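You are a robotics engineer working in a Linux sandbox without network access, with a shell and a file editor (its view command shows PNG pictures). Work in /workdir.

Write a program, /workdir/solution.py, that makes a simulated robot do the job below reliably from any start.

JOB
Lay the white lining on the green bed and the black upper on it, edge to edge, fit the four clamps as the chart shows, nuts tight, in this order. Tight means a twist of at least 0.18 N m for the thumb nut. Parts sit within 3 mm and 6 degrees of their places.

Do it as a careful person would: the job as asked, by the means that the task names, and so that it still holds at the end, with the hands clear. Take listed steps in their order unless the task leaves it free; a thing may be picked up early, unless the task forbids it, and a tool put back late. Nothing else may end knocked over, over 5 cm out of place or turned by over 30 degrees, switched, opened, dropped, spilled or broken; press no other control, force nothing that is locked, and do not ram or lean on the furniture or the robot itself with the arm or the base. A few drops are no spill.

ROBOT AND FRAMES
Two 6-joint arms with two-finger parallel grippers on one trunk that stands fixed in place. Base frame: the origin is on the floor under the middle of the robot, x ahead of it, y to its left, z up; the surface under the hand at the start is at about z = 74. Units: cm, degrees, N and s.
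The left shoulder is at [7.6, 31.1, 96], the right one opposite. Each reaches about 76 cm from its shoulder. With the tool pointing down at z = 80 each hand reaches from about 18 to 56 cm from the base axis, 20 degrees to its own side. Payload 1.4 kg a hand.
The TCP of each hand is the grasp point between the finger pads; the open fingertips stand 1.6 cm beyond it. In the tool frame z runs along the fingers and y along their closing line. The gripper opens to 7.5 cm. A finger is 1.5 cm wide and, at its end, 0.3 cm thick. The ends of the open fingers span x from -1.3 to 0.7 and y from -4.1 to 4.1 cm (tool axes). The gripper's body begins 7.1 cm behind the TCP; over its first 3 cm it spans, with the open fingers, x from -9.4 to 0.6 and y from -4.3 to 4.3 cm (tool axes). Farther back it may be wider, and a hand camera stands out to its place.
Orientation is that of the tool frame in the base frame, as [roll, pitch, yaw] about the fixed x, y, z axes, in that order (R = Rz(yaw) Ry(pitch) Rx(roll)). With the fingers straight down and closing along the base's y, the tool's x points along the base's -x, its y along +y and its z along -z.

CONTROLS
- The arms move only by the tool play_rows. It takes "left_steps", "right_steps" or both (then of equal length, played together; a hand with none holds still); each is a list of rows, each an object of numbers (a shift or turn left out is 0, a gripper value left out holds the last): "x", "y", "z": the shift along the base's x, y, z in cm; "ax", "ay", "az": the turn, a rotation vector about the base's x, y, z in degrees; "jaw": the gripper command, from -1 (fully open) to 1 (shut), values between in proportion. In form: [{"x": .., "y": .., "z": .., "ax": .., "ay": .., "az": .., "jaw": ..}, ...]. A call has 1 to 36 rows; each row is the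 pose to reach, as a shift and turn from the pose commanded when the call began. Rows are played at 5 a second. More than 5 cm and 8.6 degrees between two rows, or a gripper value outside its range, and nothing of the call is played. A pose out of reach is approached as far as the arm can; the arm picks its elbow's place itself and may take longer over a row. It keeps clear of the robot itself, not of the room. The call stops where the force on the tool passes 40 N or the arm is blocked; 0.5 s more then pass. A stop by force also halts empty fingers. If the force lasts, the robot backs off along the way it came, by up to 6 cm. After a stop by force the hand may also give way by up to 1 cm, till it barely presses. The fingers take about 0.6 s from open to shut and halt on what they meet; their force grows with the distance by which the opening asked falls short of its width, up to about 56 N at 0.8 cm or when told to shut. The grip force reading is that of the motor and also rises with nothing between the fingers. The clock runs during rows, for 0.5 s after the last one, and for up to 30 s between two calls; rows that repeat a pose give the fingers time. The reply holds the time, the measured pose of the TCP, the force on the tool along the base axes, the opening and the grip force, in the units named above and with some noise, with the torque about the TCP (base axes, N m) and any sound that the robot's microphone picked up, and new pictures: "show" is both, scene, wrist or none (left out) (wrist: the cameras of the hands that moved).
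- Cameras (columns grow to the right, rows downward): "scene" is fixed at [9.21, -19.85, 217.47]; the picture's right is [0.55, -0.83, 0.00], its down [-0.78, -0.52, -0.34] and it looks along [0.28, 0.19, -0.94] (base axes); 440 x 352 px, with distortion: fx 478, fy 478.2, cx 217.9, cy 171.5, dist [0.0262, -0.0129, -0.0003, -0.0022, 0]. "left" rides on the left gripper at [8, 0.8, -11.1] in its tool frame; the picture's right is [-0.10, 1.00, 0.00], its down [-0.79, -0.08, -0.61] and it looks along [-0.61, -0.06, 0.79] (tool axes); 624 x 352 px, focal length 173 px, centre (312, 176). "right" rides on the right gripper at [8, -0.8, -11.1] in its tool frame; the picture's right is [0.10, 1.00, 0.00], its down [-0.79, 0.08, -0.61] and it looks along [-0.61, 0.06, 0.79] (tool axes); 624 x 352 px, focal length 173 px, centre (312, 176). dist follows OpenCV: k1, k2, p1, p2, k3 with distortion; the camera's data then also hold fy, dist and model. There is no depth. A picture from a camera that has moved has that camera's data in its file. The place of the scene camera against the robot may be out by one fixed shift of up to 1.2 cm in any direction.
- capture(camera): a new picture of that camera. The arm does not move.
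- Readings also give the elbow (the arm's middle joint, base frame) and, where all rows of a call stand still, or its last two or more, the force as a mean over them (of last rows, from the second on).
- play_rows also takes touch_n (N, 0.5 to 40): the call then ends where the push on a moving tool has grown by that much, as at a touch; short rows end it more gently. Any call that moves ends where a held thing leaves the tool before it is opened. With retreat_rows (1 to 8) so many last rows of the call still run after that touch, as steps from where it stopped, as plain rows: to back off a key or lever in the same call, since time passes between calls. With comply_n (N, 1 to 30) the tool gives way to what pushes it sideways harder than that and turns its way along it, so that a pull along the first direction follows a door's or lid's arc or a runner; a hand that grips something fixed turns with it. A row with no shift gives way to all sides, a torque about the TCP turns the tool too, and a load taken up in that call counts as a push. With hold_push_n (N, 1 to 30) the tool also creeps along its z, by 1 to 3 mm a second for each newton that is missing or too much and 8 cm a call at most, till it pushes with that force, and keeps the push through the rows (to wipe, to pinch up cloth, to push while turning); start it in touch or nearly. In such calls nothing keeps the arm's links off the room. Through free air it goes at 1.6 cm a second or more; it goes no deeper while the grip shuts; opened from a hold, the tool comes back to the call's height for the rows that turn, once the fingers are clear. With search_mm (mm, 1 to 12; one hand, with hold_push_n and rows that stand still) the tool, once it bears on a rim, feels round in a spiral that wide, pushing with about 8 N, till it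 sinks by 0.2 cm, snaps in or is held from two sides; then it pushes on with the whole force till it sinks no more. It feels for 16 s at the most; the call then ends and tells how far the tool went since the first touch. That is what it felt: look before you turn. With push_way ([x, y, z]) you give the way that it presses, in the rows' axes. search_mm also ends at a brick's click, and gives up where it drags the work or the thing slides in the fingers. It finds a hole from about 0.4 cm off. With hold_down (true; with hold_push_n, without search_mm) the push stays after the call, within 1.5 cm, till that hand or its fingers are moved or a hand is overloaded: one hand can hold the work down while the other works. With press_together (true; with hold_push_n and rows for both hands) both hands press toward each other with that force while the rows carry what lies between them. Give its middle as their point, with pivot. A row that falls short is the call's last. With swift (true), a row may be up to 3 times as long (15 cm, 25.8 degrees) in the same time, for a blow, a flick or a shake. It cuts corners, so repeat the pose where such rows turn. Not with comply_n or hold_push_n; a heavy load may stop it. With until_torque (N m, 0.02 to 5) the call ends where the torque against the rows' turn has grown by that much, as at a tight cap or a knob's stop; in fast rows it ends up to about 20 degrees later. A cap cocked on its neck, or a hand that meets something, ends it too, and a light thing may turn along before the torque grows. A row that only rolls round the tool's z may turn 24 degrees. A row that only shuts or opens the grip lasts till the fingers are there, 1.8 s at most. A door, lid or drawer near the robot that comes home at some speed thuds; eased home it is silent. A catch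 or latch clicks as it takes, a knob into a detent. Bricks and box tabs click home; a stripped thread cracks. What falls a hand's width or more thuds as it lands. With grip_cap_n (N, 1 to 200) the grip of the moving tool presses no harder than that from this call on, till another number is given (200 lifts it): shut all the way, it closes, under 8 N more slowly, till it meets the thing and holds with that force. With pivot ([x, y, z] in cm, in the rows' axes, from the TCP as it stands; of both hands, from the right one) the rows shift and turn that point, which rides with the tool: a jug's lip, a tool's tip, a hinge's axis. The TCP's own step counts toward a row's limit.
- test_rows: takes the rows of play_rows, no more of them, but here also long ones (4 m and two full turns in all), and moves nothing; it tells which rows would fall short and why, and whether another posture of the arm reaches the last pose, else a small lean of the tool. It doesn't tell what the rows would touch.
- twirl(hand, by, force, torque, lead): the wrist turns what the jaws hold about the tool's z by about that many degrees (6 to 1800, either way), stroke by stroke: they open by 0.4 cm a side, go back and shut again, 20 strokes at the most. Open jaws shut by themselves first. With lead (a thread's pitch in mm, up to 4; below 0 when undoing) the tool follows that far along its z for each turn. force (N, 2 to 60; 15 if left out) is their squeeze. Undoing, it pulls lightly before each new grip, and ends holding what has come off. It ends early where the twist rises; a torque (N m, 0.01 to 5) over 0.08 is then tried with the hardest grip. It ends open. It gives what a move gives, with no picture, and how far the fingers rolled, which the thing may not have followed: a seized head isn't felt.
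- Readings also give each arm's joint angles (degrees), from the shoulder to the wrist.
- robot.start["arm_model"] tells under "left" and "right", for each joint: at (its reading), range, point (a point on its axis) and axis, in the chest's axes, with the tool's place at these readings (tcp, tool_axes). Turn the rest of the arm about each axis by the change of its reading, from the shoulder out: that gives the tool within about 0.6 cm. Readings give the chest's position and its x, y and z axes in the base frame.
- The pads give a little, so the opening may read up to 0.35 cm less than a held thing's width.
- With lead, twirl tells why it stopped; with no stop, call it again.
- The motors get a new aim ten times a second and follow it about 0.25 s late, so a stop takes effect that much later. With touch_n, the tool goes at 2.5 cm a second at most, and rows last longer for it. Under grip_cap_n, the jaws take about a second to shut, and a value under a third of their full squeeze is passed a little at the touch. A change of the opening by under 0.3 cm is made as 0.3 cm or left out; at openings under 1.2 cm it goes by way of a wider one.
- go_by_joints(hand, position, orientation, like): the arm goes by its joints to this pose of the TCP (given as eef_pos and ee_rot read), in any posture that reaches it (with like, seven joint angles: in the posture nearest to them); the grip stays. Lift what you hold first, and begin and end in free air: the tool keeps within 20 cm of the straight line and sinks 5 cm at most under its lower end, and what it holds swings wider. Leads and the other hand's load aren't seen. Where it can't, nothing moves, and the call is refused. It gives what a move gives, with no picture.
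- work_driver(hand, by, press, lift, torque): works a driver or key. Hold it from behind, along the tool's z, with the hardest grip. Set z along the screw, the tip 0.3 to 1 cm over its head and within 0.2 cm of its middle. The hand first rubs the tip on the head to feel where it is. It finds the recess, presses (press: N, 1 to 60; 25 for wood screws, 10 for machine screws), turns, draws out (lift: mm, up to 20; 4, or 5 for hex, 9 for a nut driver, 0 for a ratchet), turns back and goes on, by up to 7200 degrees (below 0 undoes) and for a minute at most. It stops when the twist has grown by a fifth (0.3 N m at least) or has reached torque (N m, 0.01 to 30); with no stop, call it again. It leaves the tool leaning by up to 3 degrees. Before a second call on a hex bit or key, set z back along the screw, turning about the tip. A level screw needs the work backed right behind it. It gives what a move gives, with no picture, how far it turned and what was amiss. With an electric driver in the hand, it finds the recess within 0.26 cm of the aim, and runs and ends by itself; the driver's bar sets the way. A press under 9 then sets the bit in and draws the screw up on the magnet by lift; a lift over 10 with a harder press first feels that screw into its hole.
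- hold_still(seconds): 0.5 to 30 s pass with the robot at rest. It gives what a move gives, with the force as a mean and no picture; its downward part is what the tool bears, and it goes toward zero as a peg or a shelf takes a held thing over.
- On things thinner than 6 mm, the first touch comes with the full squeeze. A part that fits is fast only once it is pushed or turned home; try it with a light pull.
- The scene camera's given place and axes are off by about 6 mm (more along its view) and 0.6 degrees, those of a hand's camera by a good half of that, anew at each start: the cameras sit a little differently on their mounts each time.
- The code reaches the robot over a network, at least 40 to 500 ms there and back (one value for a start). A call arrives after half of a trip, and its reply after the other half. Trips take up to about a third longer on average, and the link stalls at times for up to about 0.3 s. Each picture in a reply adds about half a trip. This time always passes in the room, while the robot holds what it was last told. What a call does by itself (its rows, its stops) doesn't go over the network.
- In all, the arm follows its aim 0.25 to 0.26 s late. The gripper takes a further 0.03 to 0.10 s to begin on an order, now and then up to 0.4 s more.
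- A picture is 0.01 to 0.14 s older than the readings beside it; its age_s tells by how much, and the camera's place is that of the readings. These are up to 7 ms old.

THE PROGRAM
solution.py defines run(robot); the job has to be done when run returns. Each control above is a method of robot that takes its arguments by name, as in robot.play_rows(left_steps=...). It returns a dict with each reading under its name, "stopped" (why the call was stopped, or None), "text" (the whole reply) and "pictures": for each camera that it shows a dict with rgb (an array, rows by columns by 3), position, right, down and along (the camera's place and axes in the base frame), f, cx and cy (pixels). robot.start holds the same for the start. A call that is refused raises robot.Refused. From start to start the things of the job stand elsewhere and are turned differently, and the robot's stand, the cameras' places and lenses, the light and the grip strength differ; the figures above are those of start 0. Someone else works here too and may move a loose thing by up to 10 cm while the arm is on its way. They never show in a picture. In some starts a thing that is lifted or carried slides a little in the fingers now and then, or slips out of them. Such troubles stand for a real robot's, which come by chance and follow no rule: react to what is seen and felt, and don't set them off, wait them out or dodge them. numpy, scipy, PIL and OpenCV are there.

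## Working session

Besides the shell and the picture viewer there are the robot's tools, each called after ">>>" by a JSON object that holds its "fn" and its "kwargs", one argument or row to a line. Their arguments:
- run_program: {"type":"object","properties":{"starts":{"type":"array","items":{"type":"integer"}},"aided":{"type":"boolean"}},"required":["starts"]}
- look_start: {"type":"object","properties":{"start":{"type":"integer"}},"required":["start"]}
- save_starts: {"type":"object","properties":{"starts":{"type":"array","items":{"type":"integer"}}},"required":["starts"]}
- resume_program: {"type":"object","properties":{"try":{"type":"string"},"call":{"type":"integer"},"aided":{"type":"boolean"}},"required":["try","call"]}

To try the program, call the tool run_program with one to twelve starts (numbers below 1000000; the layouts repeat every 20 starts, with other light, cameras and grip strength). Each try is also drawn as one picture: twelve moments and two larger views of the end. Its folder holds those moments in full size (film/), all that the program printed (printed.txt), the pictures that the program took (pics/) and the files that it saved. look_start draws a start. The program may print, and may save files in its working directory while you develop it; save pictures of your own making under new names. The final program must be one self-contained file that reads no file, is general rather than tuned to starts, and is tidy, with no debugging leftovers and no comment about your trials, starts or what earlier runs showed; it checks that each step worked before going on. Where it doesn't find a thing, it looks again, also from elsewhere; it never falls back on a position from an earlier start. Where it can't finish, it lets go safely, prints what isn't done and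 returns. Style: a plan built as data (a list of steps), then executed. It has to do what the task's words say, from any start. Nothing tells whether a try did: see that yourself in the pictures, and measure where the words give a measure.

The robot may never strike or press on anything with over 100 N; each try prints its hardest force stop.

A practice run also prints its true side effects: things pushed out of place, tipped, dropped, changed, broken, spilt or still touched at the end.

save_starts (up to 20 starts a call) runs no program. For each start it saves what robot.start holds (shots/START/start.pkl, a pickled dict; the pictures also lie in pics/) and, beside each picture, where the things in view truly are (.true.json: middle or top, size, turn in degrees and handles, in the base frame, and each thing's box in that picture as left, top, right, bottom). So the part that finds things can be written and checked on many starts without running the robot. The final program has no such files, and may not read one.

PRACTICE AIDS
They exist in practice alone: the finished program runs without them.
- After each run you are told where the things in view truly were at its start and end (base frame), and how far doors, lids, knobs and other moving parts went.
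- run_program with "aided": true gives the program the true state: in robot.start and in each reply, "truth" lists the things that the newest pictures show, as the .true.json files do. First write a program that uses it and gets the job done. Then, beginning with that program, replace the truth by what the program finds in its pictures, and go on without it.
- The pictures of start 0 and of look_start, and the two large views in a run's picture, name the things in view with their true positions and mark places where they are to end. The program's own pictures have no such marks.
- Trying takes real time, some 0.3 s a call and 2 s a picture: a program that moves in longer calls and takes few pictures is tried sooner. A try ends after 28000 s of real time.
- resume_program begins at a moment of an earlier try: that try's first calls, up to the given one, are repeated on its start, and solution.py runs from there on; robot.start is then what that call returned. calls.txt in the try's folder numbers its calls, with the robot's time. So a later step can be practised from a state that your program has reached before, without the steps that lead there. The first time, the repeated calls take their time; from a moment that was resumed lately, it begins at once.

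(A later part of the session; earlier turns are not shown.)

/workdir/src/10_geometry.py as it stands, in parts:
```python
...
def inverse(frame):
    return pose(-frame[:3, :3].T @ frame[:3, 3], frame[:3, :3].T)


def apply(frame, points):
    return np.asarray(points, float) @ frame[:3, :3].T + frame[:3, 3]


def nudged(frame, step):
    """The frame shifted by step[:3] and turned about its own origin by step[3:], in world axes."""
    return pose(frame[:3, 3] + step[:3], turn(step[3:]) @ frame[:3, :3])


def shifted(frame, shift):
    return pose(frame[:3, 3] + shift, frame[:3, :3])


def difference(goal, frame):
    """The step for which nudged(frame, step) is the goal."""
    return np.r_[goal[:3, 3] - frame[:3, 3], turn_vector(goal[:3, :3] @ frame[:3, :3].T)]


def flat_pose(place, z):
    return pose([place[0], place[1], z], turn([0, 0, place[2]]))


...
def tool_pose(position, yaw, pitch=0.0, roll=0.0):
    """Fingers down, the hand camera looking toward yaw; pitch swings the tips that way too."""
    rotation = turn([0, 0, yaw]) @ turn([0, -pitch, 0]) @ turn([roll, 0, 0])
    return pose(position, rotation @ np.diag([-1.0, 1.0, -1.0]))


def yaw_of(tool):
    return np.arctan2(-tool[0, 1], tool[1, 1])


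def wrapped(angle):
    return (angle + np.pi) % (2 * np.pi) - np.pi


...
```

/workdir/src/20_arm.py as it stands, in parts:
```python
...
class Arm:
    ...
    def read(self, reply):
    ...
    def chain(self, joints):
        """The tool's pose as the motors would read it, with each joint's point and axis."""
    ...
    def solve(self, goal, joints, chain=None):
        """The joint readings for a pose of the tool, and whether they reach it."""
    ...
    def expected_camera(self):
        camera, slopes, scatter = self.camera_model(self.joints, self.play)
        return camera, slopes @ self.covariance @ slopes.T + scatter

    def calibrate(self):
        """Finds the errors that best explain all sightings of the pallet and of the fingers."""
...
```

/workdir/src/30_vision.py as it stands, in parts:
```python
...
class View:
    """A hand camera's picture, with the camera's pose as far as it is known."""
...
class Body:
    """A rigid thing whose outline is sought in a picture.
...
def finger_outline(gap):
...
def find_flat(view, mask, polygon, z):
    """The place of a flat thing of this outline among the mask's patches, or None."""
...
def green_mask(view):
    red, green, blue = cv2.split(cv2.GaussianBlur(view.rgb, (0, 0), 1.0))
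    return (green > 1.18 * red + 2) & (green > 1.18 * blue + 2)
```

```bash
cd /workdir; cat > src/40_motion.py <<'E'


# ---------------------------------------------------------------- motion

class Trouble(Exception):
    """A step can't be carried out."""


def jaw_for(gap):
    return float(np.clip(1 - 2 * gap / FULL_GAP, -1, 1))


def between(first, last, stride, swing=7 * DEG):
    """Poses on the straight way from first (left out) to last."""
    step = difference(last, first)
    count = int(np.ceil(max(np.linalg.norm(step[:3]) / stride,
                            np.linalg.norm(step[3:]) / swing, 1)))
    return [nudged(first, step * (k + 1) / count) for k in range(count)]


class Rig:
    """Both arms, moved in true poses."""

    def __init__(self, robot):
        self.robot = robot
        self.arms = {side: Arm(robot.start, side) for side in SIDES}
        self.reply = robot.start

    def call(self, name, **arguments):
        self.reply = getattr(self.robot, name)(**arguments)
        for arm in self.arms.values():
            arm.read(self.reply)
        return self.reply

    def play(self, tracks, gap=None, hold=0, **options):
        """Plays one call: for each arm a list of aims, as its motors read them."""
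        length = max(len(aims) for aims in tracks.values()) + hold
        for arm, aims in tracks.items():
            rows = []
            for aim in aims + aims[-1:] * (length - len(aims)):
                step = difference(aim, arm.aim) / np.r_[1, 1, 1, DEG, DEG, DEG]
                rows.append(dict(zip(("x", "y", "z", "ax", "ay", "az"), map(float, step))))
                if gap is not None:
                    rows[-1]["jaw"] = jaw_for(gap)
            options[arm.side + "_steps"] = rows
        self.reply = self.robot.play_rows(**options)
        for arm, aims in tracks.items():
            arm.aim = aims[-1]
        for arm in self.arms.values():
            arm.read(self.reply)
        return self.reply

    def route(self, arm, goals, stride):
        """Aims that lead through the goals on straight lines, each ahead by its joints' lag."""
        joints, lag, last = arm.joints, arm.lag, arm.tool
        aims = [arm.aim]
        for goal in goals:
            for tool in between(last, goal, stride):
                ahead, reached = arm.solve(tool, joints)
                if not reached:
                    raise Trouble("the %s arm can't reach %s" % (arm.side, tool[:3, 3].round()))
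                share = np.clip(np.abs(ahead - joints) / (0.12 * DEG), 0, 1)
                lag = lag + share * (np.sign(ahead - joints) * FRICTION_LAG - lag)
                joints = ahead
                aims += between(aims[-1], arm.chain(joints + lag)[0], 4.9, 8.4 * DEG)
            last = goal
        return aims[1:]

    def go(self, arm, *goals, stride=3.5, **options):
        return self.play({arm: self.route(arm, goals, stride)}, **options)

    def view(self, arm):
        picture = self.reply["pictures"].get(arm.side)
        if picture is None:
            picture = self.robot.capture(camera=arm.side)["pictures"][arm.side]
        return View(picture, *arm.expected_camera(), arm.true_mount, arm.gap)

    def see_fingers(self, arm, view):
        """Learns from the fingers in this view where the camera sits on the hand."""
        world = view.camera, view.covariance
        view.camera, view.covariance = arm.true_mount, arm.covariance[MOUNT, MOUNT]
        fingers = Body(np.eye(4), finger_outline(arm.gap), "dark", masked=False)
        mount, information = fit(view, [fingers], (3, 2.5) if arm.finger_sightings else (12, 8, 4, 2.5))
        view.camera, view.covariance = world
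        if fingers.match > 0.7:
            floor = np.diag([0.04 ** 2] * 3 + [(0.3 * DEG) ** 2] * 3)
            weight = information @ np.linalg.inv(np.eye(6) + floor @ information)
            arm.finger_sightings.append((mount, weight))
            arm.calibrate()
E
cat > dev/exp_base.py <<'E'

import pickle, time
np.set_printoptions(precision=2,suppress=True,linewidth=200)
class Logged:
    def __init__(s,robot):
        s._r=robot;s.start=robot.start;s.Refused=robot.Refused;s.log=[dict(name='start',kw={},r=robot.start)];s.t0=time.time()
    def __getattr__(s,name):
        f=getattr(s._r,name)
        def g(**kw):
            r=f(**kw);s.log.append(dict(name=name,kw=kw,r=r,wall=time.time()-s.t0));return r
        return g
def say(rig,arm,tag=''):
    r=rig.reply
    extra=[l for l in r['text'].split('\n') if not l.startswith(('left_','right_','time_s','chest','left joints','right joints','pictures'))]
    T=arm.tool
    print(len(rig.robot.log)-1,'t%.0f w%.0f'%(r['time_s'],time.time()-rig.robot.t0),tag,arm.side[0],T[:3,3],'yaw %.1f tilt'%(yaw_of(T)/DEG),T[:2,2]/DEG,'aim-read',arm.aim[:3,3]-arm.read_pose[:3,3],'F',arm.force,'M',arm.moment,'gap',arm.gap,arm.grip,r['stopped'] or '',extra or '')
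    rig.robot.log[-1].update(tag=tag,tool=T,side=arm.side,cam=arm.expected_camera()[0],mount=arm.true_mount)
def truth(rig,name):
    return [t for t in rig.reply.get('truth',[]) if name in t['name']]
def see_pallet(rig,arm,P,first=False,extra=()):
    v=rig.view(arm)
    if len(arm.finger_sightings)<4 and arm.gap>7: rig.see_fingers(arm,v);v=rig.view(arm)
    if first:
        pl=find_flat(v,green_mask(v),BED,BED_Z);v.camera=flat_pose(P,0)@inverse(flat_pose(pl,0))@v.camera
    b=[Body(flat_pose(P,BED_Z),BED_OUTLINE,'green'),Body(flat_pose(P,PLATE_Z),PLATE_OUTLINE,'steel')]
    C0=v.camera;cov=v.covariance
    fit(v,b[:1],(10,6,4) if first or len(arm.sightings)<3 else (4,));v.covariance=cov
    C,inf=fit(v,b+list(extra),(3,2.5))
    arm.sightings.append((arm.joints,arm.play,C,inf));arm.calibrate()
    d=difference(v.camera,C0);print('   seen',d[:3],d[3:]/DEG,[(int(x.matched),int(x.in_view)) for x in b])
    return v
def prelude(robot):
    robot=Logged(robot);rig=Rig(robot);L,R=rig.arms['left'],rig.arms['right']
    tr={t['name']:t for t in robot.start['truth']}
    c=tr['junior lining']['centre'];P=np.array([c[0]+2.5,c[1]-31.48,0])
    rig.play({a:rig.route(a,[tool_pose([30,a.sign*36,96],0)],3.5) for a in(L,R)})
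    for a in(L,R):
        for k,(x,y,z,yaw,pi) in enumerate([(0,12,93,0,0),(-3,8,85,-70,0),(-2,10,84,20,15)]):
            rig.go(a,tool_pose([P[0]+x,P[1]+a.sign*y,z],a.sign*yaw*DEG,pi*DEG),hold=1,show='wrist');say(rig,a,'cal');see_pallet(rig,a,P,k==0)
        rig.go(a,tool_pose([30,a.sign*36,90],0))
        print(a.errors[ZERO]/DEG,a.errors[BASE][:3],a.errors[MOUNT][:3])
    return robot,rig,L,R,P,tr
def run(robot):
    import traceback
    robot,rig,L,R,P,tr=prelude(robot)
    try: experiment(robot,rig,L,R,P,tr)
    except Exception: traceback.print_exc();print(traceback.format_exc())
    pickle.dump(robot.log,open('log.pkl','wb'))
E
cat > build.py <<'E'
import sys,glob
parts=sorted(glob.glob('/workdir/src/*.py'))
if len(sys.argv)>1 and sys.argv[1]!='final':
    parts=[p for p in parts if p.split('/')[-1]<sys.argv[1]]+sys.argv[2:]
open('/workdir/solution.py','w').write(''.join(open(p).read() for p in parts))
E
cat > dev/e1.py <<'E'

def cloth_exp(robot,rig,a,name,tr):
    c=np.array(tr[name]['centre']);g=np.array([c[0]-5,c[1],0.])
    def at(dx,dy,z): return tool_pose(g+[dx,dy,TABLE_Z+TIP+z],0)
    def T(): print('     ',[(t['centre'],t['own_corners'],t['top_z'],t['lies_open']) for t in truth(rig,name)])
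    rig.go(a,at(0,0,1.5),gap=3,hold=1);say(rig,a,'above')
    rig.go(a,at(0,0,-1.5),stride=0.3,touch_n=4);say(rig,a,'touch')
    rig.play({a:[a.aim]},hold=2);say(rig,a,'still')
    rig.play({a:[a.aim]},hold=5,hold_push_n=5);say(rig,a,'push')
    rig.play({a:[a.aim]},hold=5,hold_push_n=5,gap=0,show='wrist');say(rig,a,'pinch');T()
    a.aim=a.read_pose;a.read(rig.reply)
    rig.go(a,at(0,0,3),hold=2,show='both');say(rig,a,'lift3');T()
    rig.go(a,at(0,0,12),hold=3,show='both');say(rig,a,'lift12');T()
    rig.go(a,at(0,0,0.5),hold=1,stride=1.5,show='wrist');say(rig,a,'down');T()
    rig.go(a,at(0,0,0.5),hold=2,gap=3);say(rig,a,'open')
    rig.go(a,at(3,0,12),hold=1,show='both');say(rig,a,'look');T()
    rig.go(a,at(1,0,1.5),gap=5,hold=1)
    rig.go(a,at(1,0,-0.8),stride=0.5,hold=1);say(rig,a,'press')
    rig.go(a,at(1,2,-0.8),stride=0.5,hold=1);say(rig,a,'drag')
    rig.go(a,at(1,2,2),at(3,0,12),hold=1,show='wrist');say(rig,a,'look');T()
def part_exp(robot,rig,L,R,P,tr):
    allt=robot.start['truth']
    a=L
    cl=min([t for t in allt if 'clamp' in t['name']],key=lambda t:t['centre'][0])
    rig.go(a,tool_pose([40,30,86],0),hold=1,show='wrist');cl=min(truth(rig,'clamp'),key=lambda t:t['centre'][0]);print(cl)
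    yaw=wrapped(cl['yaw']*DEG+np.pi);rev=abs(yaw)>110*DEG
    ty=wrapped(yaw+np.pi*rev);print('rev',rev,ty/DEG)
    F=flat_pose([*cl['centre'][:2],yaw],TABLE_Z);G=tool_pose(apply(F,[-0.8,0,TIP+0.35]),ty)
    rig.go(a,shifted(G,[0,0,4]),hold=1,gap=4.5,show='wrist');say(rig,a,'over');print(truth(rig,'clamp'))
    rig.go(a,G,stride=1,hold=1);say(rig,a,'down')
    rig.go(a,G,hold=1,show='wrist');say(rig,a,'down')
    rig.play({a:[a.aim]},gap=0,hold=1,show='wrist');say(rig,a,'shut')
    near=lambda n:min(truth(rig,n),key=lambda t:np.linalg.norm(t['centre']-a.tool[:3,3]))
    t=near('clamp');print(t);H=inverse(a.tool)@flat_pose([*t['centre'][:2],t['yaw']*DEG+np.pi],TABLE_Z);print(H)
    seat=flat_pose(P,0)@flat_pose(SEATS[3 if rev else 2],0)
    goal=lambda z:shifted(seat,[0,0,z])@inverse(H)
    rig.go(a,shifted(a.tool,[0,0,6]),goal(STUD_TOP_Z+3),goal(STUD_TOP_Z+0.6),hold=1,show='wrist');say(rig,a,'hover');see_pallet(rig,a,P);print(near('clamp'),seat[:2,3])
    for k in range(3):
        rig.go(a,goal(STUD_TOP_Z+0.4),hold=1);say(rig,a,'fine');print('   err',difference(goal(STUD_TOP_Z+0.4),a.tool)*[1,1,1,57,57,57])
    rig.go(a,goal(STUD_TOP_Z-0.6),stride=0.2,hold=1,show='wrist');say(rig,a,'lower');print(near('clamp'))
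    r=rig.play({a:[a.aim]},hold=10,hold_push_n=10,search_mm=4,show='wrist');say(rig,a,'search');print(near('clamp'))
    a.aim=a.read_pose;a.read(rig.reply)
    rig.play({a:[a.aim]},gap=3.5,hold=1,show='wrist');say(rig,a,'open');print(near('clamp'))
    rig.go(a,shifted(a.tool,[0,0,5]),hold=1,show='wrist');say(rig,a,'up');print(near('clamp'))
    rig.go(a,tool_pose([30,36,90],0))
    a=R
    rig.go(a,tool_pose([36,-25,86],0),hold=1,show='wrist');t=min(truth(rig,'nut'),key=lambda t:t['centre'][0]);print(t)
    G=tool_pose([*t['centre'][:2],TABLE_Z+TIP+0.35],0)
    rig.go(a,shifted(G,[0,0,4]),hold=1,gap=4.5,show='wrist');say(rig,a,'over')
    rig.go(a,G,stride=1,hold=1);say(rig,a,'down')
    rig.go(a,G,hold=1);say(rig,a,'down')
    rig.play({a:[a.aim]},gap=0,hold=1,show='wrist');say(rig,a,'shut')
    t=near('nut');print(t);H=inverse(a.tool)@flat_pose([*t['centre'][:2],0],TABLE_Z);print(H)
    seat=flat_pose(P,0)@flat_pose([*SEATS[3][:2],60*DEG],0)
    rig.go(a,shifted(a.tool,[0,0,6]),goal(STUD_TOP_Z+3),goal(STUD_TOP_Z+0.6),hold=1,show='wrist');say(rig,a,'hover');see_pallet(rig,a,P);print(near('nut'),seat[:2,3])
    for k in range(3):
        rig.go(a,goal(STUD_TOP_Z+0.4),hold=1);say(rig,a,'fine');print('   err',difference(goal(STUD_TOP_Z+0.4),a.tool)*[1,1,1,57,57,57])
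    rig.go(a,goal(STUD_TOP_Z-0.6),stride=0.2,hold=1,show='wrist');say(rig,a,'lower');print(near('nut'))
    r=rig.play({a:[a.aim]},hold=10,hold_push_n=6,search_mm=3,show='wrist');say(rig,a,'search');print(near('nut'))
    for k in range(2):
        rig.call('twirl',hand=a.side,by=1080,force=15,torque=0.25,lead=1.0);say(rig,a,'twirl')
        a.aim=a.read_pose;a.read(rig.reply)
        rig.play({a:[a.aim]},show='wrist');print(near('nut'))
    rig.go(a,shifted(a.tool,[0,0,5]),hold=1,show='wrist');say(rig,a,'up');print(near('nut'))
def experiment(robot,rig,L,R,P,tr):
    if abs(robot.start['left_eef_pos'][0]-31.18)<0.5:
        part_exp(robot,rig,L,R,P,tr)
    else:
        cloth_exp(robot,rig,L,'junior lining',tr);cloth_exp(robot,rig,R,'junior upper',tr)
E
python3 build.py 50 dev/exp_base.py dev/e1.py
```

```text
(no output)
```

>>> {"fn": "run_program", "kwargs": {
  "starts": [1,14],
  "aided": true
}}

```text
start 1: the program ran to its end; ended at 36 s after 14 calls; force stops 0; side effects: pallet clamp3 is still touched; picture: runs/005_start1/film.png
truly, at the start (base frame, cm): junior lining middle [30.2, 31.0, 74.1], its own corners [[38.5, 20.1, 74.1], [38.5, 41.9, 74.1], [20.4, 35.8, 74.1], [20.4, 26.2, 74.1]], 100% lying open; junior upper middle [30.2, -32.0, 74.2], its own corners [[38.5, -42.9, 74.2], [38.5, -21.1, 74.2], [20.4, -27.2, 74.2], [20.4, -36.8, 74.2]], 100% lying open; finger clamp middle [63.4, 26.4, 74.8], turned -21.0 degrees; finger clamp middle [52.5, 20.3, 74.8], turned 63.0 degrees; finger clamp middle [51.6, 8.0, 74.8], turned -14.0 degrees; finger clamp middle [45.0, 29.9, 74.8], turned -57.0 degrees; thumb nut middle [41.8, -21.5, 74.7], turned 72.0 degrees; thumb nut middle [51.4, -5.9, 74.7], turned -49.0 degrees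; thumb nut middle [43.7, -37.9, 74.7], turned 90.0 degrees; thumb nut middle [54.7, -39.3, 74.7], turned -81.0 degrees; left insole middle [29.3, -53.7, 75.2], turned -90.0 degrees; left midsole middle [29.3, -63.5, 74.7], turned -90.0 degrees; side pad middle [44.5, -53.5, 74.4], turned -90.0 degrees; ball pad middle [44.5, -59.0, 74.4], turned -90.0 degrees; heel cushion middle [44.5, -65.0, 74.4], turned -90.0 degrees; shank middle [50.7, -59.0, 75.2], turned 0.0 degrees
truly, at the end (base frame, cm): junior lining middle [30.2, 31.0, 74.1], its own corners [[38.5, 20.1, 74.1], [38.5, 41.9, 74.1], [20.4, 35.8, 74.1], [20.4, 26.2, 74.1]], 100% lying open; junior upper middle [30.2, -32.0, 74.2], its own corners [[38.5, -42.9, 74.2], [38.5, -21.1, 74.2], [20.4, -27.2, 74.2], [20.4, -36.8, 74.2]], 100% lying open; finger clamp middle [63.4, 26.4, 74.8], turned -21.0 degrees; finger clamp middle [52.5, 20.3, 74.8], turned 63.0 degrees; finger clamp middle [51.6, 8.0, 74.8], turned -14.0 degrees; finger clamp middle [44.6, 29.8, 74.9], turned -56.0 degrees; thumb nut middle [41.8, -21.5, 74.7], turned 72.0 degrees; thumb nut middle [51.4, -5.9, 74.7], turned -49.0 degrees; thumb nut middle [43.7, -37.9, 74.7], turned 90.0 degrees; thumb nut middle [54.7, -39.3, 74.7], turned -81.0 degrees; left insole middle [29.3, -53.7, 75.2], turned -90.0 degrees; insole rest middle [29.3, -53.7, 74.5], turned -90.0 degrees; side pad middle [44.5, -53.5, 74.4], turned -90.0 degrees; ball pad middle [44.5, -59.0, 74.4], turned -90.0 degrees; left midsole middle [29.3, -63.5, 74.7], turned -90.0 degrees; shank middle [50.7, -59.0, 75.2], turned 0.0 degrees
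lt [-0.04 -0.14] aim-read [-0.3   0.17 -0.7 ] F [0.3 0.2 2.1] M [-0.01  0.07  0.04] gap 4.51 0.1  
13 t34 w49 down l [45.5  29.19 75.97] yaw -56.7 tilt [ 0.08 -0.06] aim-read [-0.39  0.01 -0.51] F [0.7 0.3 1.8] M [-0.02  0.05 -0.05] gap 4.51 0.0  
14 t36 w53 shut l [45.49 29.2  75.98] yaw -56.8 tilt [0.01 0.01] aim-read [-0.38  0.   -0.52] F [-1.11  0.54  1.88] M [-0.11  0.02 -0.02] gap 2.1 57.7  
{'name': 'finger clamp', 'centre': [44.6, 29.8, 74.9], 'size': [6.2, 2.2, 1.6], 'yaw': -56.0, 'tilt': 1, 'foot_top_z': [74.0, 75.7]}
[[ 1.   -0.01  0.    0.99]
 [-0.01 -1.    0.   -0.42]
 [ 0.   -0.   -1.    1.98]
 [ 0.    0.    0.    1.  ]]
Traceback (most recent call last):
  File "solution.py", line 710, in run
    try: experiment(robot,rig,L,R,P,tr)
         ~~~~~~~~~~^^^^^^^^^^^^^^^^^^^^
  File "solution.py", line 779, in experiment
    part_exp(robot,rig,L,R,P,tr)
    ~~~~~~~~^^^^^^^^^^^^^^^^^^^^
  File "solution.py", line 749, in part_exp
    rig.go(a,shifted(a.tool,[0,0,6]),goal(STUD_TOP_Z+3),goal(STUD_TOP_Z+0.6),hold=1,show='wrist');say(rig,a,'hover');see_pallet(rig,a,P);print(near('clamp'),seat[:2,3])
    ~~~~~~^^^^^^^^^^^^^^^^^^^^^^^^^^^^^^^^^^^^^^^^^^^^^^^^^^^^^^^^^^^^^^^^^^^^^^^^^^^^^^^^^^^^^^^
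  File "solution.py", line 645, in go
    return self.play({arm: self.route(arm, goals, stride)}, **options)
                           ~~~~~~~~~~^^^^^^^^^^^^^^^^^^^^
  File "solution.py", line 636, in route
    raise Trouble("the %s arm can't reach %s" % (arm.side, tool[:3, 3].round()))
<run_path>.Trouble: the left arm can't reach [ 36. -13.  82.]
Traceback (most recent call last):
  File "solution.py", line 710, in run
    try: experiment(robot,rig,L,R,P,tr)
         ~~~~~~~~~~^^^^^^^^^^^^^^^^^^^^
  File "solution.py", line 779, in experiment
    part_exp(robot,rig,L,R,P,tr)
    ~~~~~~~~^^^^^^^^^^^^^^^^^^^^
  File "solution.py", line 749, in part_exp
    rig.go(a,shifted(a.tool,[0,0,6]),goal(STUD_TOP_Z+3),goal(STUD_TOP_Z+0.6),hold=1,show='wrist');say(rig,a,'hover');see_pallet(rig,a,P);print(near('clamp'),seat[:2,3])
    ~~~~~~^^^^^^^^^^^^^^^^^^^^^^^^^^^^^^^^^^^^^^^^^^^^^^^^^^^^^^^^^^^^^^^^^^^^^^^^^^^^^^^^^^^^^^^
  File "solution.py", line 645, in go
    return self.play({arm: self.route(arm, goals, stride)}, **options)
                           ~~~~~~~~~~^^^^^^^^^^^^^^^^^^^^
  File "solution.py", line 636, in route
    raise Trouble("the %s arm can't reach %s" % (arm.side, tool[:3, 3].round()))
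<run_path>.Trouble: the left arm can't reach [ 36. -13.  82.]

start 14: the program ran to its end; ended at 75 s after 37 calls; force stops 0; side effects: none; picture: runs/005_start14/film.png
truly, at the start (base frame, cm): junior lining middle [30.2, 31.0, 74.1], its own corners [[38.5, 20.1, 74.1], [38.5, 41.9, 74.1], [20.4, 35.8, 74.1], [20.4, 26.2, 74.1]], 100% lying open; junior upper middle [30.2, -32.0, 74.2], its own corners [[38.5, -42.9, 74.2], [38.5, -21.1, 74.2], [20.4, -27.2, 74.2], [20.4, -36.8, 74.2]], 100% lying open; finger clamp middle [53.9, 24.4, 74.8], turned 5.0 degrees; finger clamp middle [63.4, 24.7, 74.8], turned 124.0 degrees; finger clamp middle [47.5, -5.0, 74.8], turned -3.0 degrees; finger clamp middle [43.9, 25.9, 74.8], turned 118.0 degrees; thumb nut middle [43.0, -45.1, 74.7], turned 62.0 degrees; thumb nut middle [64.4, -31.8, 74.7], turned -97.0 degrees; thumb nut middle [49.1, -33.7, 74.7], turned -24.0 degrees; thumb nut middle [42.2, -22.1, 74.7], turned -128.0 degrees; chart middle [64.8, -2.9, 87.3], turned -82.0 degrees; left insole middle [29.3, -53.7, 75.2], turned -90.0 degrees; insole rest middle [29.3, -53.7, 74.5], turned -90.0 degrees; side pad middle [44.5, -53.5, 74.4], turned -90.0 degrees
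truly, at the end (base frame, cm): junior lining middle [29.7, 33.1, 74.1], its own corners [[38.0, 22.2, 74.1], [38.1, 43.9, 74.1], [20.0, 38.0, 74.1], [19.9, 28.3, 74.1]], 100% lying open; junior upper middle [30.0, -31.9, 74.2], its own corners [[38.7, -42.6, 74.2], [38.1, -20.8, 74.2], [20.1, -27.3, 74.2], [20.4, -37.0, 74.2]], 100% lying open; finger clamp middle [53.9, 24.4, 74.8], turned 5.0 degrees; finger clamp middle [63.4, 24.7, 74.8], turned 124.0 degrees; finger clamp middle [47.5, -5.0, 74.8], turned -3.0 degrees; finger clamp middle [43.9, 25.9, 74.8], turned 118.0 degrees; thumb nut middle [43.0, -45.1, 74.7], turned 62.0 degrees; thumb nut middle [64.4, -31.8, 74.7], turned -97.0 degrees; thumb nut middle [49.1, -33.7, 74.7], turned -24.0 degrees; thumb nut middle [42.2, -22.1, 74.7], turned -128.0 degrees; left insole middle [29.3, -53.7, 75.2], turned -90.0 degrees; insole rest middle [29.3, -53.7, 74.5], turned -90.0 degrees; side pad middle [44.5, -53.5, 74.4], turned -90.0 degrees; left midsole middle [29.3, -63.5, 74.7], turned -90.0 degrees; ball pad middle [44.5, -59.0, 74.4], turned -90.0 degrees; shank middle [50.7, -59.0, 75.2], turned 0.0 degrees
r [ 25.22 -31.78  75.89] yaw 0.4 tilt [ 1.03 -0.69] aim-read [ 0.22 -0.2  -1.95] F [-0.46 -1.34  3.99] M [0.08 0.05 0.04] gap 2.98 0.1  
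28 t58 w105 pinch r [ 25.17 -31.79  75.79] yaw 0.1 tilt [ 1.03 -0.78] aim-read [ 0.27 -0.19 -1.85] F [-1.27 -0.07 10.16] M [ 0.07 -0.19 -0.04] gap 0.0 45.5  
      [([30.2, -32.1, 74.2], [[38.5, -42.8, 74.2], [38.6, -21.4, 74.2], [20.4, -27.3, 74.2], [20.4, -36.7, 74.2]], 74.3, 1.0)]
29 t60 w110 lift3 r [ 24.7  -32.    77.79] yaw 0.6 tilt [-0.47 -0.37] aim-read [ 0.76 -0.01  1.1 ] F [-0.33  1.83 -4.76] M [ 0.   -0.02  0.02] gap 0.0 45.3 stopped in row 3 (right hand): the held thing left the tool; the commanded pose is now the measured one ['stopped in row 3 (right hand): the held thing left the tool; the commanded pose is now the measured one']
      [([30.1, -32.1, 74.2], [[38.4, -43.0, 74.2], [38.5, -21.2, 74.2], [20.4, -27.2, 74.2], [20.3, -36.8, 74.2]], 74.3, 1.0)]
30 t62 w113 lift12 r [ 24.39 -31.93  86.53] yaw 0.1 tilt [-1.07 -0.25] aim-read [ 0.93 -0.01  1.38] F [ 0.34  0.25 -3.14] M [-0.02 -0.04  0.02] gap 0.0 44.9  
      [([30.1, -32.1, 74.2], [[38.4, -43.0, 74.2], [38.5, -21.2, 74.2], [20.4, -27.2, 74.2], [20.3, -36.8, 74.2]], 74.3, 1.0)]
31 t64 w118 down r [ 24.25 -31.94  75.76] yaw 0.2 tilt [-1.6  -0.26] aim-read [0.62 0.02 0.  ] F [-1.1  0.4 14.8] M [-0.04 -0.32  0.04] gap 0.0 45.2  
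      [([30.1, -32.1, 74.2], [[38.4, -42.9, 74.2], [38.5, -21.2, 74.2], [20.4, -27.2, 74.2], [20.3, -36.8, 74.2]], 74.3, 1.0)]
32 t66 w122 open r [ 24.35 -31.91  75.79] yaw 0.3 tilt [-1.51 -0.06] aim-read [ 1.54 -0.1   0.46] F [0.45 0.75 7.39] M [-0.11 -0.23  0.06] gap 2.94 0.1  
33 t68 w126 look r [ 27.21 -31.79  86.56] yaw 0.4 tilt [-1.37 -0.12] aim-read [1.12 0.06 1.38] F [-0.3 -0.3 -2.7] M [ 0.01 -0.09  0.01] gap 3.01 0.1  
      [([30.1, -32.8, 74.2], [[38.7, -43.5, 74.2], [38.3, -21.8, 74.2], [20.3, -28.1, 74.2], [20.4, -37.8, 74.2]], 74.3, 1.0)]
35 t71 w133 press r [ 25.29 -31.86  75.77] yaw 0.2 tilt [-2.27 -0.06] aim-read [ 1.16 -0.15 -1.23] F [-2.4  2.3 26.9] M [-0.37 -0.61  0.08] gap 4.99 0.0  
36 t73 w139 drag r [ 25.29 -30.84  75.81] yaw 1.4 tilt [-2.56 -2.12] aim-read [ 0.55  1.04 -1.36] F [ 0.2 -6.6 28.6] M [ 0.82 -0.63  0.  ] gap 4.96 0.0  
37 t74 w145 look r [ 27.21 -32.08  86.53] yaw 0.4 tilt [-1.24 -1.51] aim-read [1.09 0.09 1.41] F [-3.8  2.4 -2.6] M [-0.17 -0.08 -0.04] gap 4.99 0.2  
      [([30.0, -31.9, 74.2], [[38.7, -42.6, 74.2], [38.1, -20.8, 74.2], [20.1, -27.3, 74.2], [20.4, -37.0, 74.2]], 74.3, 1.0)]
```

```bash
cd /workdir; ls runs; for d in $(ls -d runs/*|tail -2); do echo $d; cat $d/printed.txt | sed "s/  */ /g;s/'name': '[a-z ]*', //g;s/'size': [^]]*], //g" | cut -c1-330; done
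```

```text
002_start1
003_start1
004_start1
005_start1
005_start14
runs/005_start1
2 t5 w6 cal l [32.46 11.09 93.05] yaw -0.2 tilt [-0.61 -0.49] aim-read [ 0.01 0.14 -0.17] F [-5.8 4.6 -1.6] M [-0.04 -0.05 -0.03] gap 7.5 0.0 
 seen [-0.24 -2.97 0.03] [ 4.55 -0.38 -0.1 ] [(106, 106), (29, 77)]
3 t8 w11 cal l [29.8 7.62 85.18] yaw -70.0 tilt [0.3 0.03] aim-read [-0.31 -0.11 -0.64] F [1. 0.1 1.4] M [0.11 0.01 0.03] gap 7.5 0.1 
 seen [ 0.14 -0.15 -0.08] [ 0.47 0.29 -0.13] [(71, 71), (11, 25)]
4 t12 w16 cal l [30.68 9.46 83.93] yaw 20.0 tilt [13.7 5.03] aim-read [0.21 0.16 0.23] F [ 3.5 -3.2 -1.1] M [ 0.02 0.04 -0.06] gap 7.5 0.1 
 seen [ 0.02 0. -0.04] [ 0.29 0.4 -0.26] [(86, 86), (41, 50)]
[ 0.22 0.24 -0.41 2.54 3.31 -3.41] [ 0.86 -0.31 -0.07] [-0.18 0.26 0.24]
6 t17 w23 cal r [ 32.45 -12.51 93.13] yaw -0.3 tilt [-0.51 0.09] aim-read [ 0.18 0.06 -0.27] F [-4.6 -3.2 -1.9] M [ 0.05 -0.02 0.08] gap 7.5 0.1 
 seen [ 1.6 -1.03 0.34] [1.32 2.37 1.13] [(106, 106), (69, 81)]
7 t20 w28 cal r [29.63 -8.59 85.08] yaw 70.0 tilt [-0.18 0.07] aim-read [ 0.01 -0.01 -0.52] F [-0.4 -1.8 1. ] M [ 0.01 0.06 -0.06] gap 7.5 0.0 
 seen [0.2 0.2 0. ] [-0.24 0.25 0.02] [(73, 73), (19, 25)]
8 t24 w34 cal r [ 30.65 -10.39 83.93] yaw -19.9 tilt [13.85 -5.05] aim-read [ 0.22 -0.16 0.23] F [3.2 4.1 0.1] M [-0.02 0.06 0.05] gap 7.5 0.2 
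 seen [ 0.04 -0.12 -0.01] [-0.05 0.31 0.14] [(86, 86), (42, 51)]
[-0.49 0.14 -0.12 1.35 -2.36 -2.82] [ 0.65 -0.01 0.07] [-0.17 0.23 0.04]
{'centre': [45.0, 29.9, 74.8], 'yaw': -57.0, 'tilt': 0, 'foot_top_z': [74.0, 75.6]}
rev True -57.000000000000014
11 t31 w45 over l [45.33 29.07 80.17] yaw -56.7 tilt [ 0.08 -0.11] aim-read [ 0.41 0. -0.44] F [-5.9 0.9 0.8] M [-0.05 0.09 0.06] gap 4.51 0.1 
[{'centre': [63.4, 26.4, 74.8], 'yaw': -21.0, 'tilt': 0, 'foot_top_z': [74.0, 75.6]}, {'centre': [52.5, 20.3, 74.8], 'yaw': 63.0, 'tilt': 0, 'foot_top_z': [74.0, 75.6]}, {'centre': [51.6, 8.0, 74.8], 'yaw': -14.0, 'tilt': 0, 'foot_top_z': [74.0, 75.6]}, {'centre': [45.0, 29.9, 74.8], 'yaw': -57.0, 'tilt': 0, 'foot_top_z': [74.0,
12 t33 w47 down l [45.47 29.26 76.15] yaw -57.1 tilt [-0.04 -0.14] aim-read [-0.3 0.17 -0.7 ] F [0.3 0.2 2.1] M [-0.01 0.07 0.04] gap 4.51 0.1 
13 t34 w49 down l [45.5 29.19 75.97] yaw -56.7 tilt [ 0.08 -0.06] aim-read [-0.39 0.01 -0.51] F [0.7 0.3 1.8] M [-0.02 0.05 -0.05] gap 4.51 0.0 
14 t36 w53 shut l [45.49 29.2 75.98] yaw -56.8 tilt [0.01 0.01] aim-read [-0.38 0. -0.52] F [-1.11 0.54 1.88] M [-0.11 0.02 -0.02] gap 2.1 57.7 
{'centre': [44.6, 29.8, 74.9], 'yaw': -56.0, 'tilt': 1, 'foot_top_z': [74.0, 75.7]}
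[[ 1. -0.01 0. 0.99]
 [-0.01 -1. 0. -0.42]
 [ 0. -0. -1. 1.98]
 [ 0. 0. 0. 1. ]]
Traceback (most recent call last):
 File "solution.py", line 710, in run
 try: experiment(robot,rig,L,R,P,tr)
 ~~~~~~~~~~^^^^^^^^^^^^^^^^^^^^
 File "solution.py", line 779, in experiment
 part_exp(robot,rig,L,R,P,tr)
 ~~~~~~~~^^^^^^^^^^^^^^^^^^^^
 File "solution.py", line 749, in part_exp
 rig.go(a,shifted(a.tool,[0,0,6]),goal(STUD_TOP_Z+3),goal(STUD_TOP_Z+0.6),hold=1,show='wrist');say(rig,a,'hover');see_pallet(rig,a,P);print(near('clamp'),seat[:2,3])
 ~~~~~~^^^^^^^^^^^^^^^^^^^^^^^^^^^^^^^^^^^^^^^^^^^^^^^^^^^^^^^^^^^^^^^^^^^^^^^^^^^^^^^^^^^^^^^
 File "solution.py", line 645, in go
 return self.play({arm: self.route(arm, goals, stride)}, **options)
 ~~~~~~~~~~^^^^^^^^^^^^^^^^^^^^
 File "solution.py", line 636, in route
 raise Trouble("the %s arm can't reach %s" % (arm.side, tool[:3, 3].round()))
<run_path>.Trouble: the left arm can't reach [ 36. -13. 82.]
Traceback (most recent call last):
 File "solution.py", line 710, in run
 try: experiment(robot,rig,L,R,P,tr)
 ~~~~~~~~~~^^^^^^^^^^^^^^^^^^^^
 File "solution.py", line 779, in experiment
 part_exp(robot,rig,L,R,P,tr)
 ~~~~~~~~^^^^^^^^^^^^^^^^^^^^
 File "solution.py", line 749, in part_exp
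 rig.go(a,shifted(a.tool,[0,0,6]),goal(STUD_TOP_Z+3),goal(STUD_TOP_Z+0.6),hold=1,show='wrist');say(rig,a,'hover');see_pallet(rig,a,P);print(near('clamp'),seat[:2,3])
 ~~~~~~^^^^^^^^^^^^^^^^^^^^^^^^^^^^^^^^^^^^^^^^^^^^^^^^^^^^^^^^^^^^^^^^^^^^^^^^^^^^^^^^^^^^^^^
 File "solution.py", line 645, in go
 return self.play({arm: self.route(arm, goals, stride)}, **options)
 ~~~~~~~~~~^^^^^^^^^^^^^^^^^^^^
 File "solution.py", line 636, in route
 raise Trouble("the %s arm can't reach %s" % (arm.side, tool[:3, 3].round()))
<run_path>.Trouble: the left arm can't reach [ 36. -13. 82.]

runs/005_start14
2 t5 w7 cal l [32.53 11.51 92.98] yaw -0.1 tilt [-0.35 -0.25] aim-read [ 0.03 -0.16 -0.1 ] F [-3.3 3.3 -0.5] M [-0.06 -0.05 -0.07] gap 7.49 0.1 
 seen [ 0.52 -2.11 0.1 ] [ 3.49 0.39 -1.24] [(103, 104), (54, 80)]
3 t8 w11 cal l [29.8 7.51 85.09] yaw -70.0 tilt [0.03 0.17] aim-read [-0.31 0. -0.55] F [ 0.3 -0.1 2.7] M [ 0.09 -0.01 0.02] gap 7.49 0.1 
 seen [ 0.35 -0.2 -0.04] [ 0.35 0.09 -0.11] [(70, 70), (22, 26)]
4 t12 w17 cal l [30.71 9.46 83.87] yaw 20.0 tilt [13.74 5.03] aim-read [0.17 0.14 0.28] F [ 1.4 -1.1 -2.1] M [-0.09 -0.01 -0.08] gap 7.49 0.0 
 seen [-0.01 0.07 0.09] [ 0.1 0.19 -0.17] [(87, 87), (37, 51)]
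[ 0.23 0.27 -0.01 1.99 2.23 -6.04] [ 0.92 -0.57 0.08] [-0.08 -0. -0.17]
6 t16 w23 cal r [ 32.56 -12.41 92.95] yaw 0.0 tilt [-0.58 0.3 ] aim-read [ 0.07 -0.02 -0.09] F [-3.6 -3.6 -0.8] M [0.06 0.03 0.06] gap 7.49 0.0 
 seen [-2.06 -0.58 -0.62] [ 1.56 -3.46 -1.49] [(113, 113), (49, 76)]
7 t20 w28 cal r [29.83 -8.54 85.21] yaw 70.1 tilt [0.17 0.2 ] aim-read [-0.19 -0.06 -0.65] F [-0.8 -2.5 0.9] M [ 0.11 0.07 -0.07] gap 7.49 0.1 
 seen [0.01 0.17 0.03] [-0.03 0.14 -0.1 ] [(81, 81), (15, 27)]
8 t23 w33 cal r [ 30.64 -10.48 83.92] yaw -19.9 tilt [13.67 -5.16] aim-read [ 0.23 -0.08 0.22] F [ 1.2 1.7 -1.2] M [0.05 0.06 0.02] gap 7.49 0.0 
 seen [ 0.02 -0.13 0.03] [ 0.08 -0.22 0.02] [(91, 91), (40, 53)]
[-0.47 -0.01 -0.22 -3.53 0.3 0.55] [-1.75 0.38 0.11] [ 0.57 -0.13 -0.42]
10 t28 w39 above l [25.26 30.99 76.86] yaw 0.1 tilt [0.11 0.05] aim-read [-0.33 -0.19 -0.05] F [-0.1 0.3 3.1] M [ 0.09 0.09 -0.08] gap 2.98 0.0 
11 t29 w41 touch l [24.98 31.06 76.68] yaw 0.3 tilt [-0.55 -0. ] aim-read [-0.14 -0.04 -2.82] F [ 1.1 0.1 -1.9] M [-0.01 -0.01 -0.01] gap 2.98 0.1 stopped in row 2 (left hand): the force on the tool changed by as much as was asked; the commanded pose now lies on the row's line, as far along as the tool got ["stopped in row 2 (le
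12 t30 w43 still l [24.99 31.09 76.68] yaw 0.3 tilt [-0.55 -0. ] aim-read [-0.15 -0.06 -2.82] F [ 3.61 0.06 -2.17] M [ 0.01 -0.05 0. ] gap 2.98 0.1 
13 t32 w46 push l [25.24 31.02 76.11] yaw 0.0 tilt [0.13 0.22] aim-read [-0.39 -0.03 -2.26] F [ 0.16 -0.08 3.11] M [-0.06 -0.03 -0.07] gap 2.98 0.1 ["left hand out of reach, approached as far as the arm can: row 5 (row 5: the arm would meet the robot's body; short by 0.0 cm and 0.0 degrees)"]
14 t33 w49 pinch l [25.23 31.11 76.1 ] yaw 0.3 tilt [0.14 0.08] aim-read [-0.39 -0.08 -2.25] F [-0.05 -0.43 1.9 ] M [-0.02 0.03 0. ] gap 0.0 44.6 ["left hand out of reach, approached as far as the arm can: row 2 (row 2: the arm would meet the robot's body; short by 0.0 cm and 0.0 degrees)"]
 [([30.2, 31.0, 74.1], [[38.5, 20.1, 74.1], [38.5, 41.9, 74.1], [20.4, 35.8, 74.1], [20.4, 26.2, 74.1]], 74.2, 1.0)]
15 t34 w52 lift3 l [24.86 31.02 78.31] yaw 0.2 tilt [-0.72 0.04] aim-read [ 0.62 -0.07 0.6 ] F [-0.89 0.39 -3.86] M [ 0.02 -0.06 0.04] gap 0.0 45.3 
 [([30.2, 31.0, 74.1], [[38.5, 20.1, 74.1], [38.5, 41.9, 74.1], [20.4, 35.8, 74.1], [20.4, 26.2, 74.1]], 74.2, 1.0)]
16 t36 w56 lift12 l [24.81 30.92 87.08] yaw -0.0 tilt [-1.02 0. ] aim-read [0.52 0.15 0.87] F [-0.37 -0.88 -3.27] M [ 0.04 -0.09 0. ] gap 0.0 45.4 
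 [([30.2, 31.0, 74.1], [[38.5, 20.1, 74.1], [38.5, 41.9, 74.1], [20.4, 35.8, 74.1], [20.4, 26.2, 74.1]], 74.2, 1.0)]
17 t39 w60 down l [24.97 30.81 76.03] yaw -0.6 tilt [-0.9 0.16] aim-read [-0.08 0.03 -0.19] F [0.4 1.7 3.3] M [-0.04 0.03 -0.03] gap 0.0 45.0 
 [([30.2, 31.0, 74.1], [[38.5, 20.1, 74.1], [38.5, 41.9, 74.1], [20.4, 35.8, 74.1], [20.4, 26.2, 74.1]], 74.2, 1.0)]
18 t40 w64 open l [24.9 30.89 76.04] yaw -0.2 tilt [-0.72 0.07] aim-read [0.4 0.1 0.16] F [ 4.4 -0.15 -2.96] M [ 0.02 0.05 -0.02] gap 3.01 0.0 
19 t42 w68 look l [27.55 30.77 87.52] yaw -0.3 tilt [-0.93 0.06] aim-read [0.78 0.19 0.47] F [-1.5 -0.5 -2.8] M [ 0.04 -0.06 -0.07] gap 3.01 0.0 
 [([30.2, 31.5, 74.1], [[38.4, 20.6, 74.1], [38.6, 42.3, 74.1], [20.4, 36.4, 74.1], [20.3, 26.8, 74.1]], 74.2, 1.0)]
21 t45 w73 press l [25.8 30.92 75.92] yaw -0.2 tilt [-1.06 0.14] aim-read [ 0.06 0.07 -1.38] F [1.5 0.1 8.8] M [ 0.15 -0.05 -0.04] gap 4.99 0.2 ["left hand out of reach, approached as far as the arm can: row 4 (row 4: the arm would meet the robot's body; short by 0.4 cm and 0.0 degrees)"]
22 t47 w78 drag l [25.4 32.55 75.94] yaw -0.0 tilt [-1.6 0.02] aim-read [ 0.83 0.49 -1.33] F [-2. -3.4 7. ] M [0.18 0. 0.03] gap 4.99 0.1 
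23 t49 w83 look l [27.57 30.6 88.29] yaw -0.3 tilt [-0.92 0.08] aim-read [ 0.75 0.14 -0.28] F [-0.1 1.6 -1.9] M [-0.04 -0.07 -0.07] gap 4.99 0.0 
 [([29.7, 33.1, 74.1], [[38.0, 22.2, 74.1], [38.1, 43.9, 74.1], [20.0, 38.0, 74.1], [19.9, 28.3, 74.1]], 74.2, 1.0)]
24 t51 w85 above r [ 24.86 -31.87 76.97] yaw 0.1 tilt [ 0.27 -0.51] aim-read [ 0.08 0.16 -0.16] F [ 1.1 0.9 -0.3] M [-0.06 -0.01 -0.04] gap 2.98 0.1 
25 t52 w86 touch r [ 24.82 -31.91 76.85] yaw -0.1 tilt [ 0.23 -0.51] aim-read [ 0.61 -0.08 -2.93] F [ 3. 0.1 -1.9] M [ 0.04 0.09 -0.04] gap 2.98 0.1 stopped in row 2 (right hand): the force on the tool changed by as much as was asked; the commanded pose now lies on the row's line, as far along as the tool got ["stopped in row 2 
26 t53 w88 still r [ 24.83 -31.73 76.84] yaw 0.4 tilt [ 0.13 -0.61] aim-read [ 0.61 -0.24 -2.92] F [ 0.47 -1.3 -0.21] M [0.06 0.03 0. ] gap 2.98 0.1 
27 t55 w92 push r [ 25.22 -31.78 75.89] yaw 0.4 tilt [ 1.03 -0.69] aim-read [ 0.22 -0.2 -1.95] F [-0.46 -1.34 3.99] M [0.08 0.05 0.04] gap 2.98 0.1 
28 t58 w105 pinch r [ 25.17 -31.79 75.79] yaw 0.1 tilt [ 1.03 -0.78] aim-read [ 0.27 -0.19 -1.85] F [-1.27 -0.07 10.16] M [ 0.07 -0.19 -0.04] gap 0.0 45.5 
 [([30.2, -32.1, 74.2], [[38.5, -42.8, 74.2], [38.6, -21.4, 74.2], [20.4, -27.3, 74.2], [20.4, -36.7, 74.2]], 74.3, 1.0)]
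29 t60 w110 lift3 r [ 24.7 -32. 77.79] yaw 0.6 tilt [-0.47 -0.37] aim-read [ 0.76 -0.01 1.1 ] F [-0.33 1.83 -4.76] M [ 0. -0.02 0.02] gap 0.0 45.3 stopped in row 3 (right hand): the held thing left the tool; the commanded pose is now the measured one ['stopped in row 3 (right hand): the held thing left the tool; the commanded po
 [([30.1, -32.1, 74.2], [[38.4, -43.0, 74.2], [38.5, -21.2, 74.2], [20.4, -27.2, 74.2], [20.3, -36.8, 74.2]], 74.3, 1.0)]
30 t62 w113 lift12 r [ 24.39 -31.93 86.53] yaw 0.1 tilt [-1.07 -0.25] aim-read [ 0.93 -0.01 1.38] F [ 0.34 0.25 -3.14] M [-0.02 -0.04 0.02] gap 0.0 44.9 
 [([30.1, -32.1, 74.2], [[38.4, -43.0, 74.2], [38.5, -21.2, 74.2], [20.4, -27.2, 74.2], [20.3, -36.8, 74.2]], 74.3, 1.0)]
31 t64 w118 down r [ 24.25 -31.94 75.76] yaw 0.2 tilt [-1.6 -0.26] aim-read [0.62 0.02 0. ] F [-1.1 0.4 14.8] M [-0.04 -0.32 0.04] gap 0.0 45.2 
 [([30.1, -32.1, 74.2], [[38.4, -42.9, 74.2], [38.5, -21.2, 74.2], [20.4, -27.2, 74.2], [20.3, -36.8, 74.2]], 74.3, 1.0)]
32 t66 w122 open r [ 24.35 -31.91 75.79] yaw 0.3 tilt [-1.51 -0.06] aim-read [ 1.54 -0.1 0.46] F [0.45 0.75 7.39] M [-0.11 -0.23 0.06] gap 2.94 0.1 
33 t68 w126 look r [ 27.21 -31.79 86.56] yaw 0.4 tilt [-1.37 -0.12] aim-read [1.12 0.06 1.38] F [-0.3 -0.3 -2.7] M [ 0.01 -0.09 0.01] gap 3.01 0.1 
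 [([30.1, -32.8, 74.2], [[38.7, -43.5, 74.2], [38.3, -21.8, 74.2], [20.3, -28.1, 74.2], [20.4, -37.8, 74.2]], 74.3, 1.0)]
35 t71 w133 press r [ 25.29 -31.86 75.77] yaw 0.2 tilt [-2.27 -0.06] aim-read [ 1.16 -0.15 -1.23] F [-2.4 2.3 26.9] M [-0.37 -0.61 0.08] gap 4.99 0.0 
36 t73 w139 drag r [ 25.29 -30.84 75.81] yaw 1.4 tilt [-2.56 -2.12] aim-read [ 0.55 1.04 -1.36] F [ 0.2 -6.6 28.6] M [ 0.82 -0.63 0. ] gap 4.96 0.0 
37 t74 w145 look r [ 27.21 -32.08 86.53] yaw 0.4 tilt [-1.24 -1.51] aim-read [1.09 0.09 1.41] F [-3.8 2.4 -2.6] M [-0.17 -0.08 -0.04] gap 4.99 0.2 
 [([30.0, -31.9, 74.2], [[38.7, -42.6, 74.2], [38.1, -20.8, 74.2], [20.1, -27.3, 74.2], [20.4, -37.0, 74.2]], 74.3, 1.0)]
```

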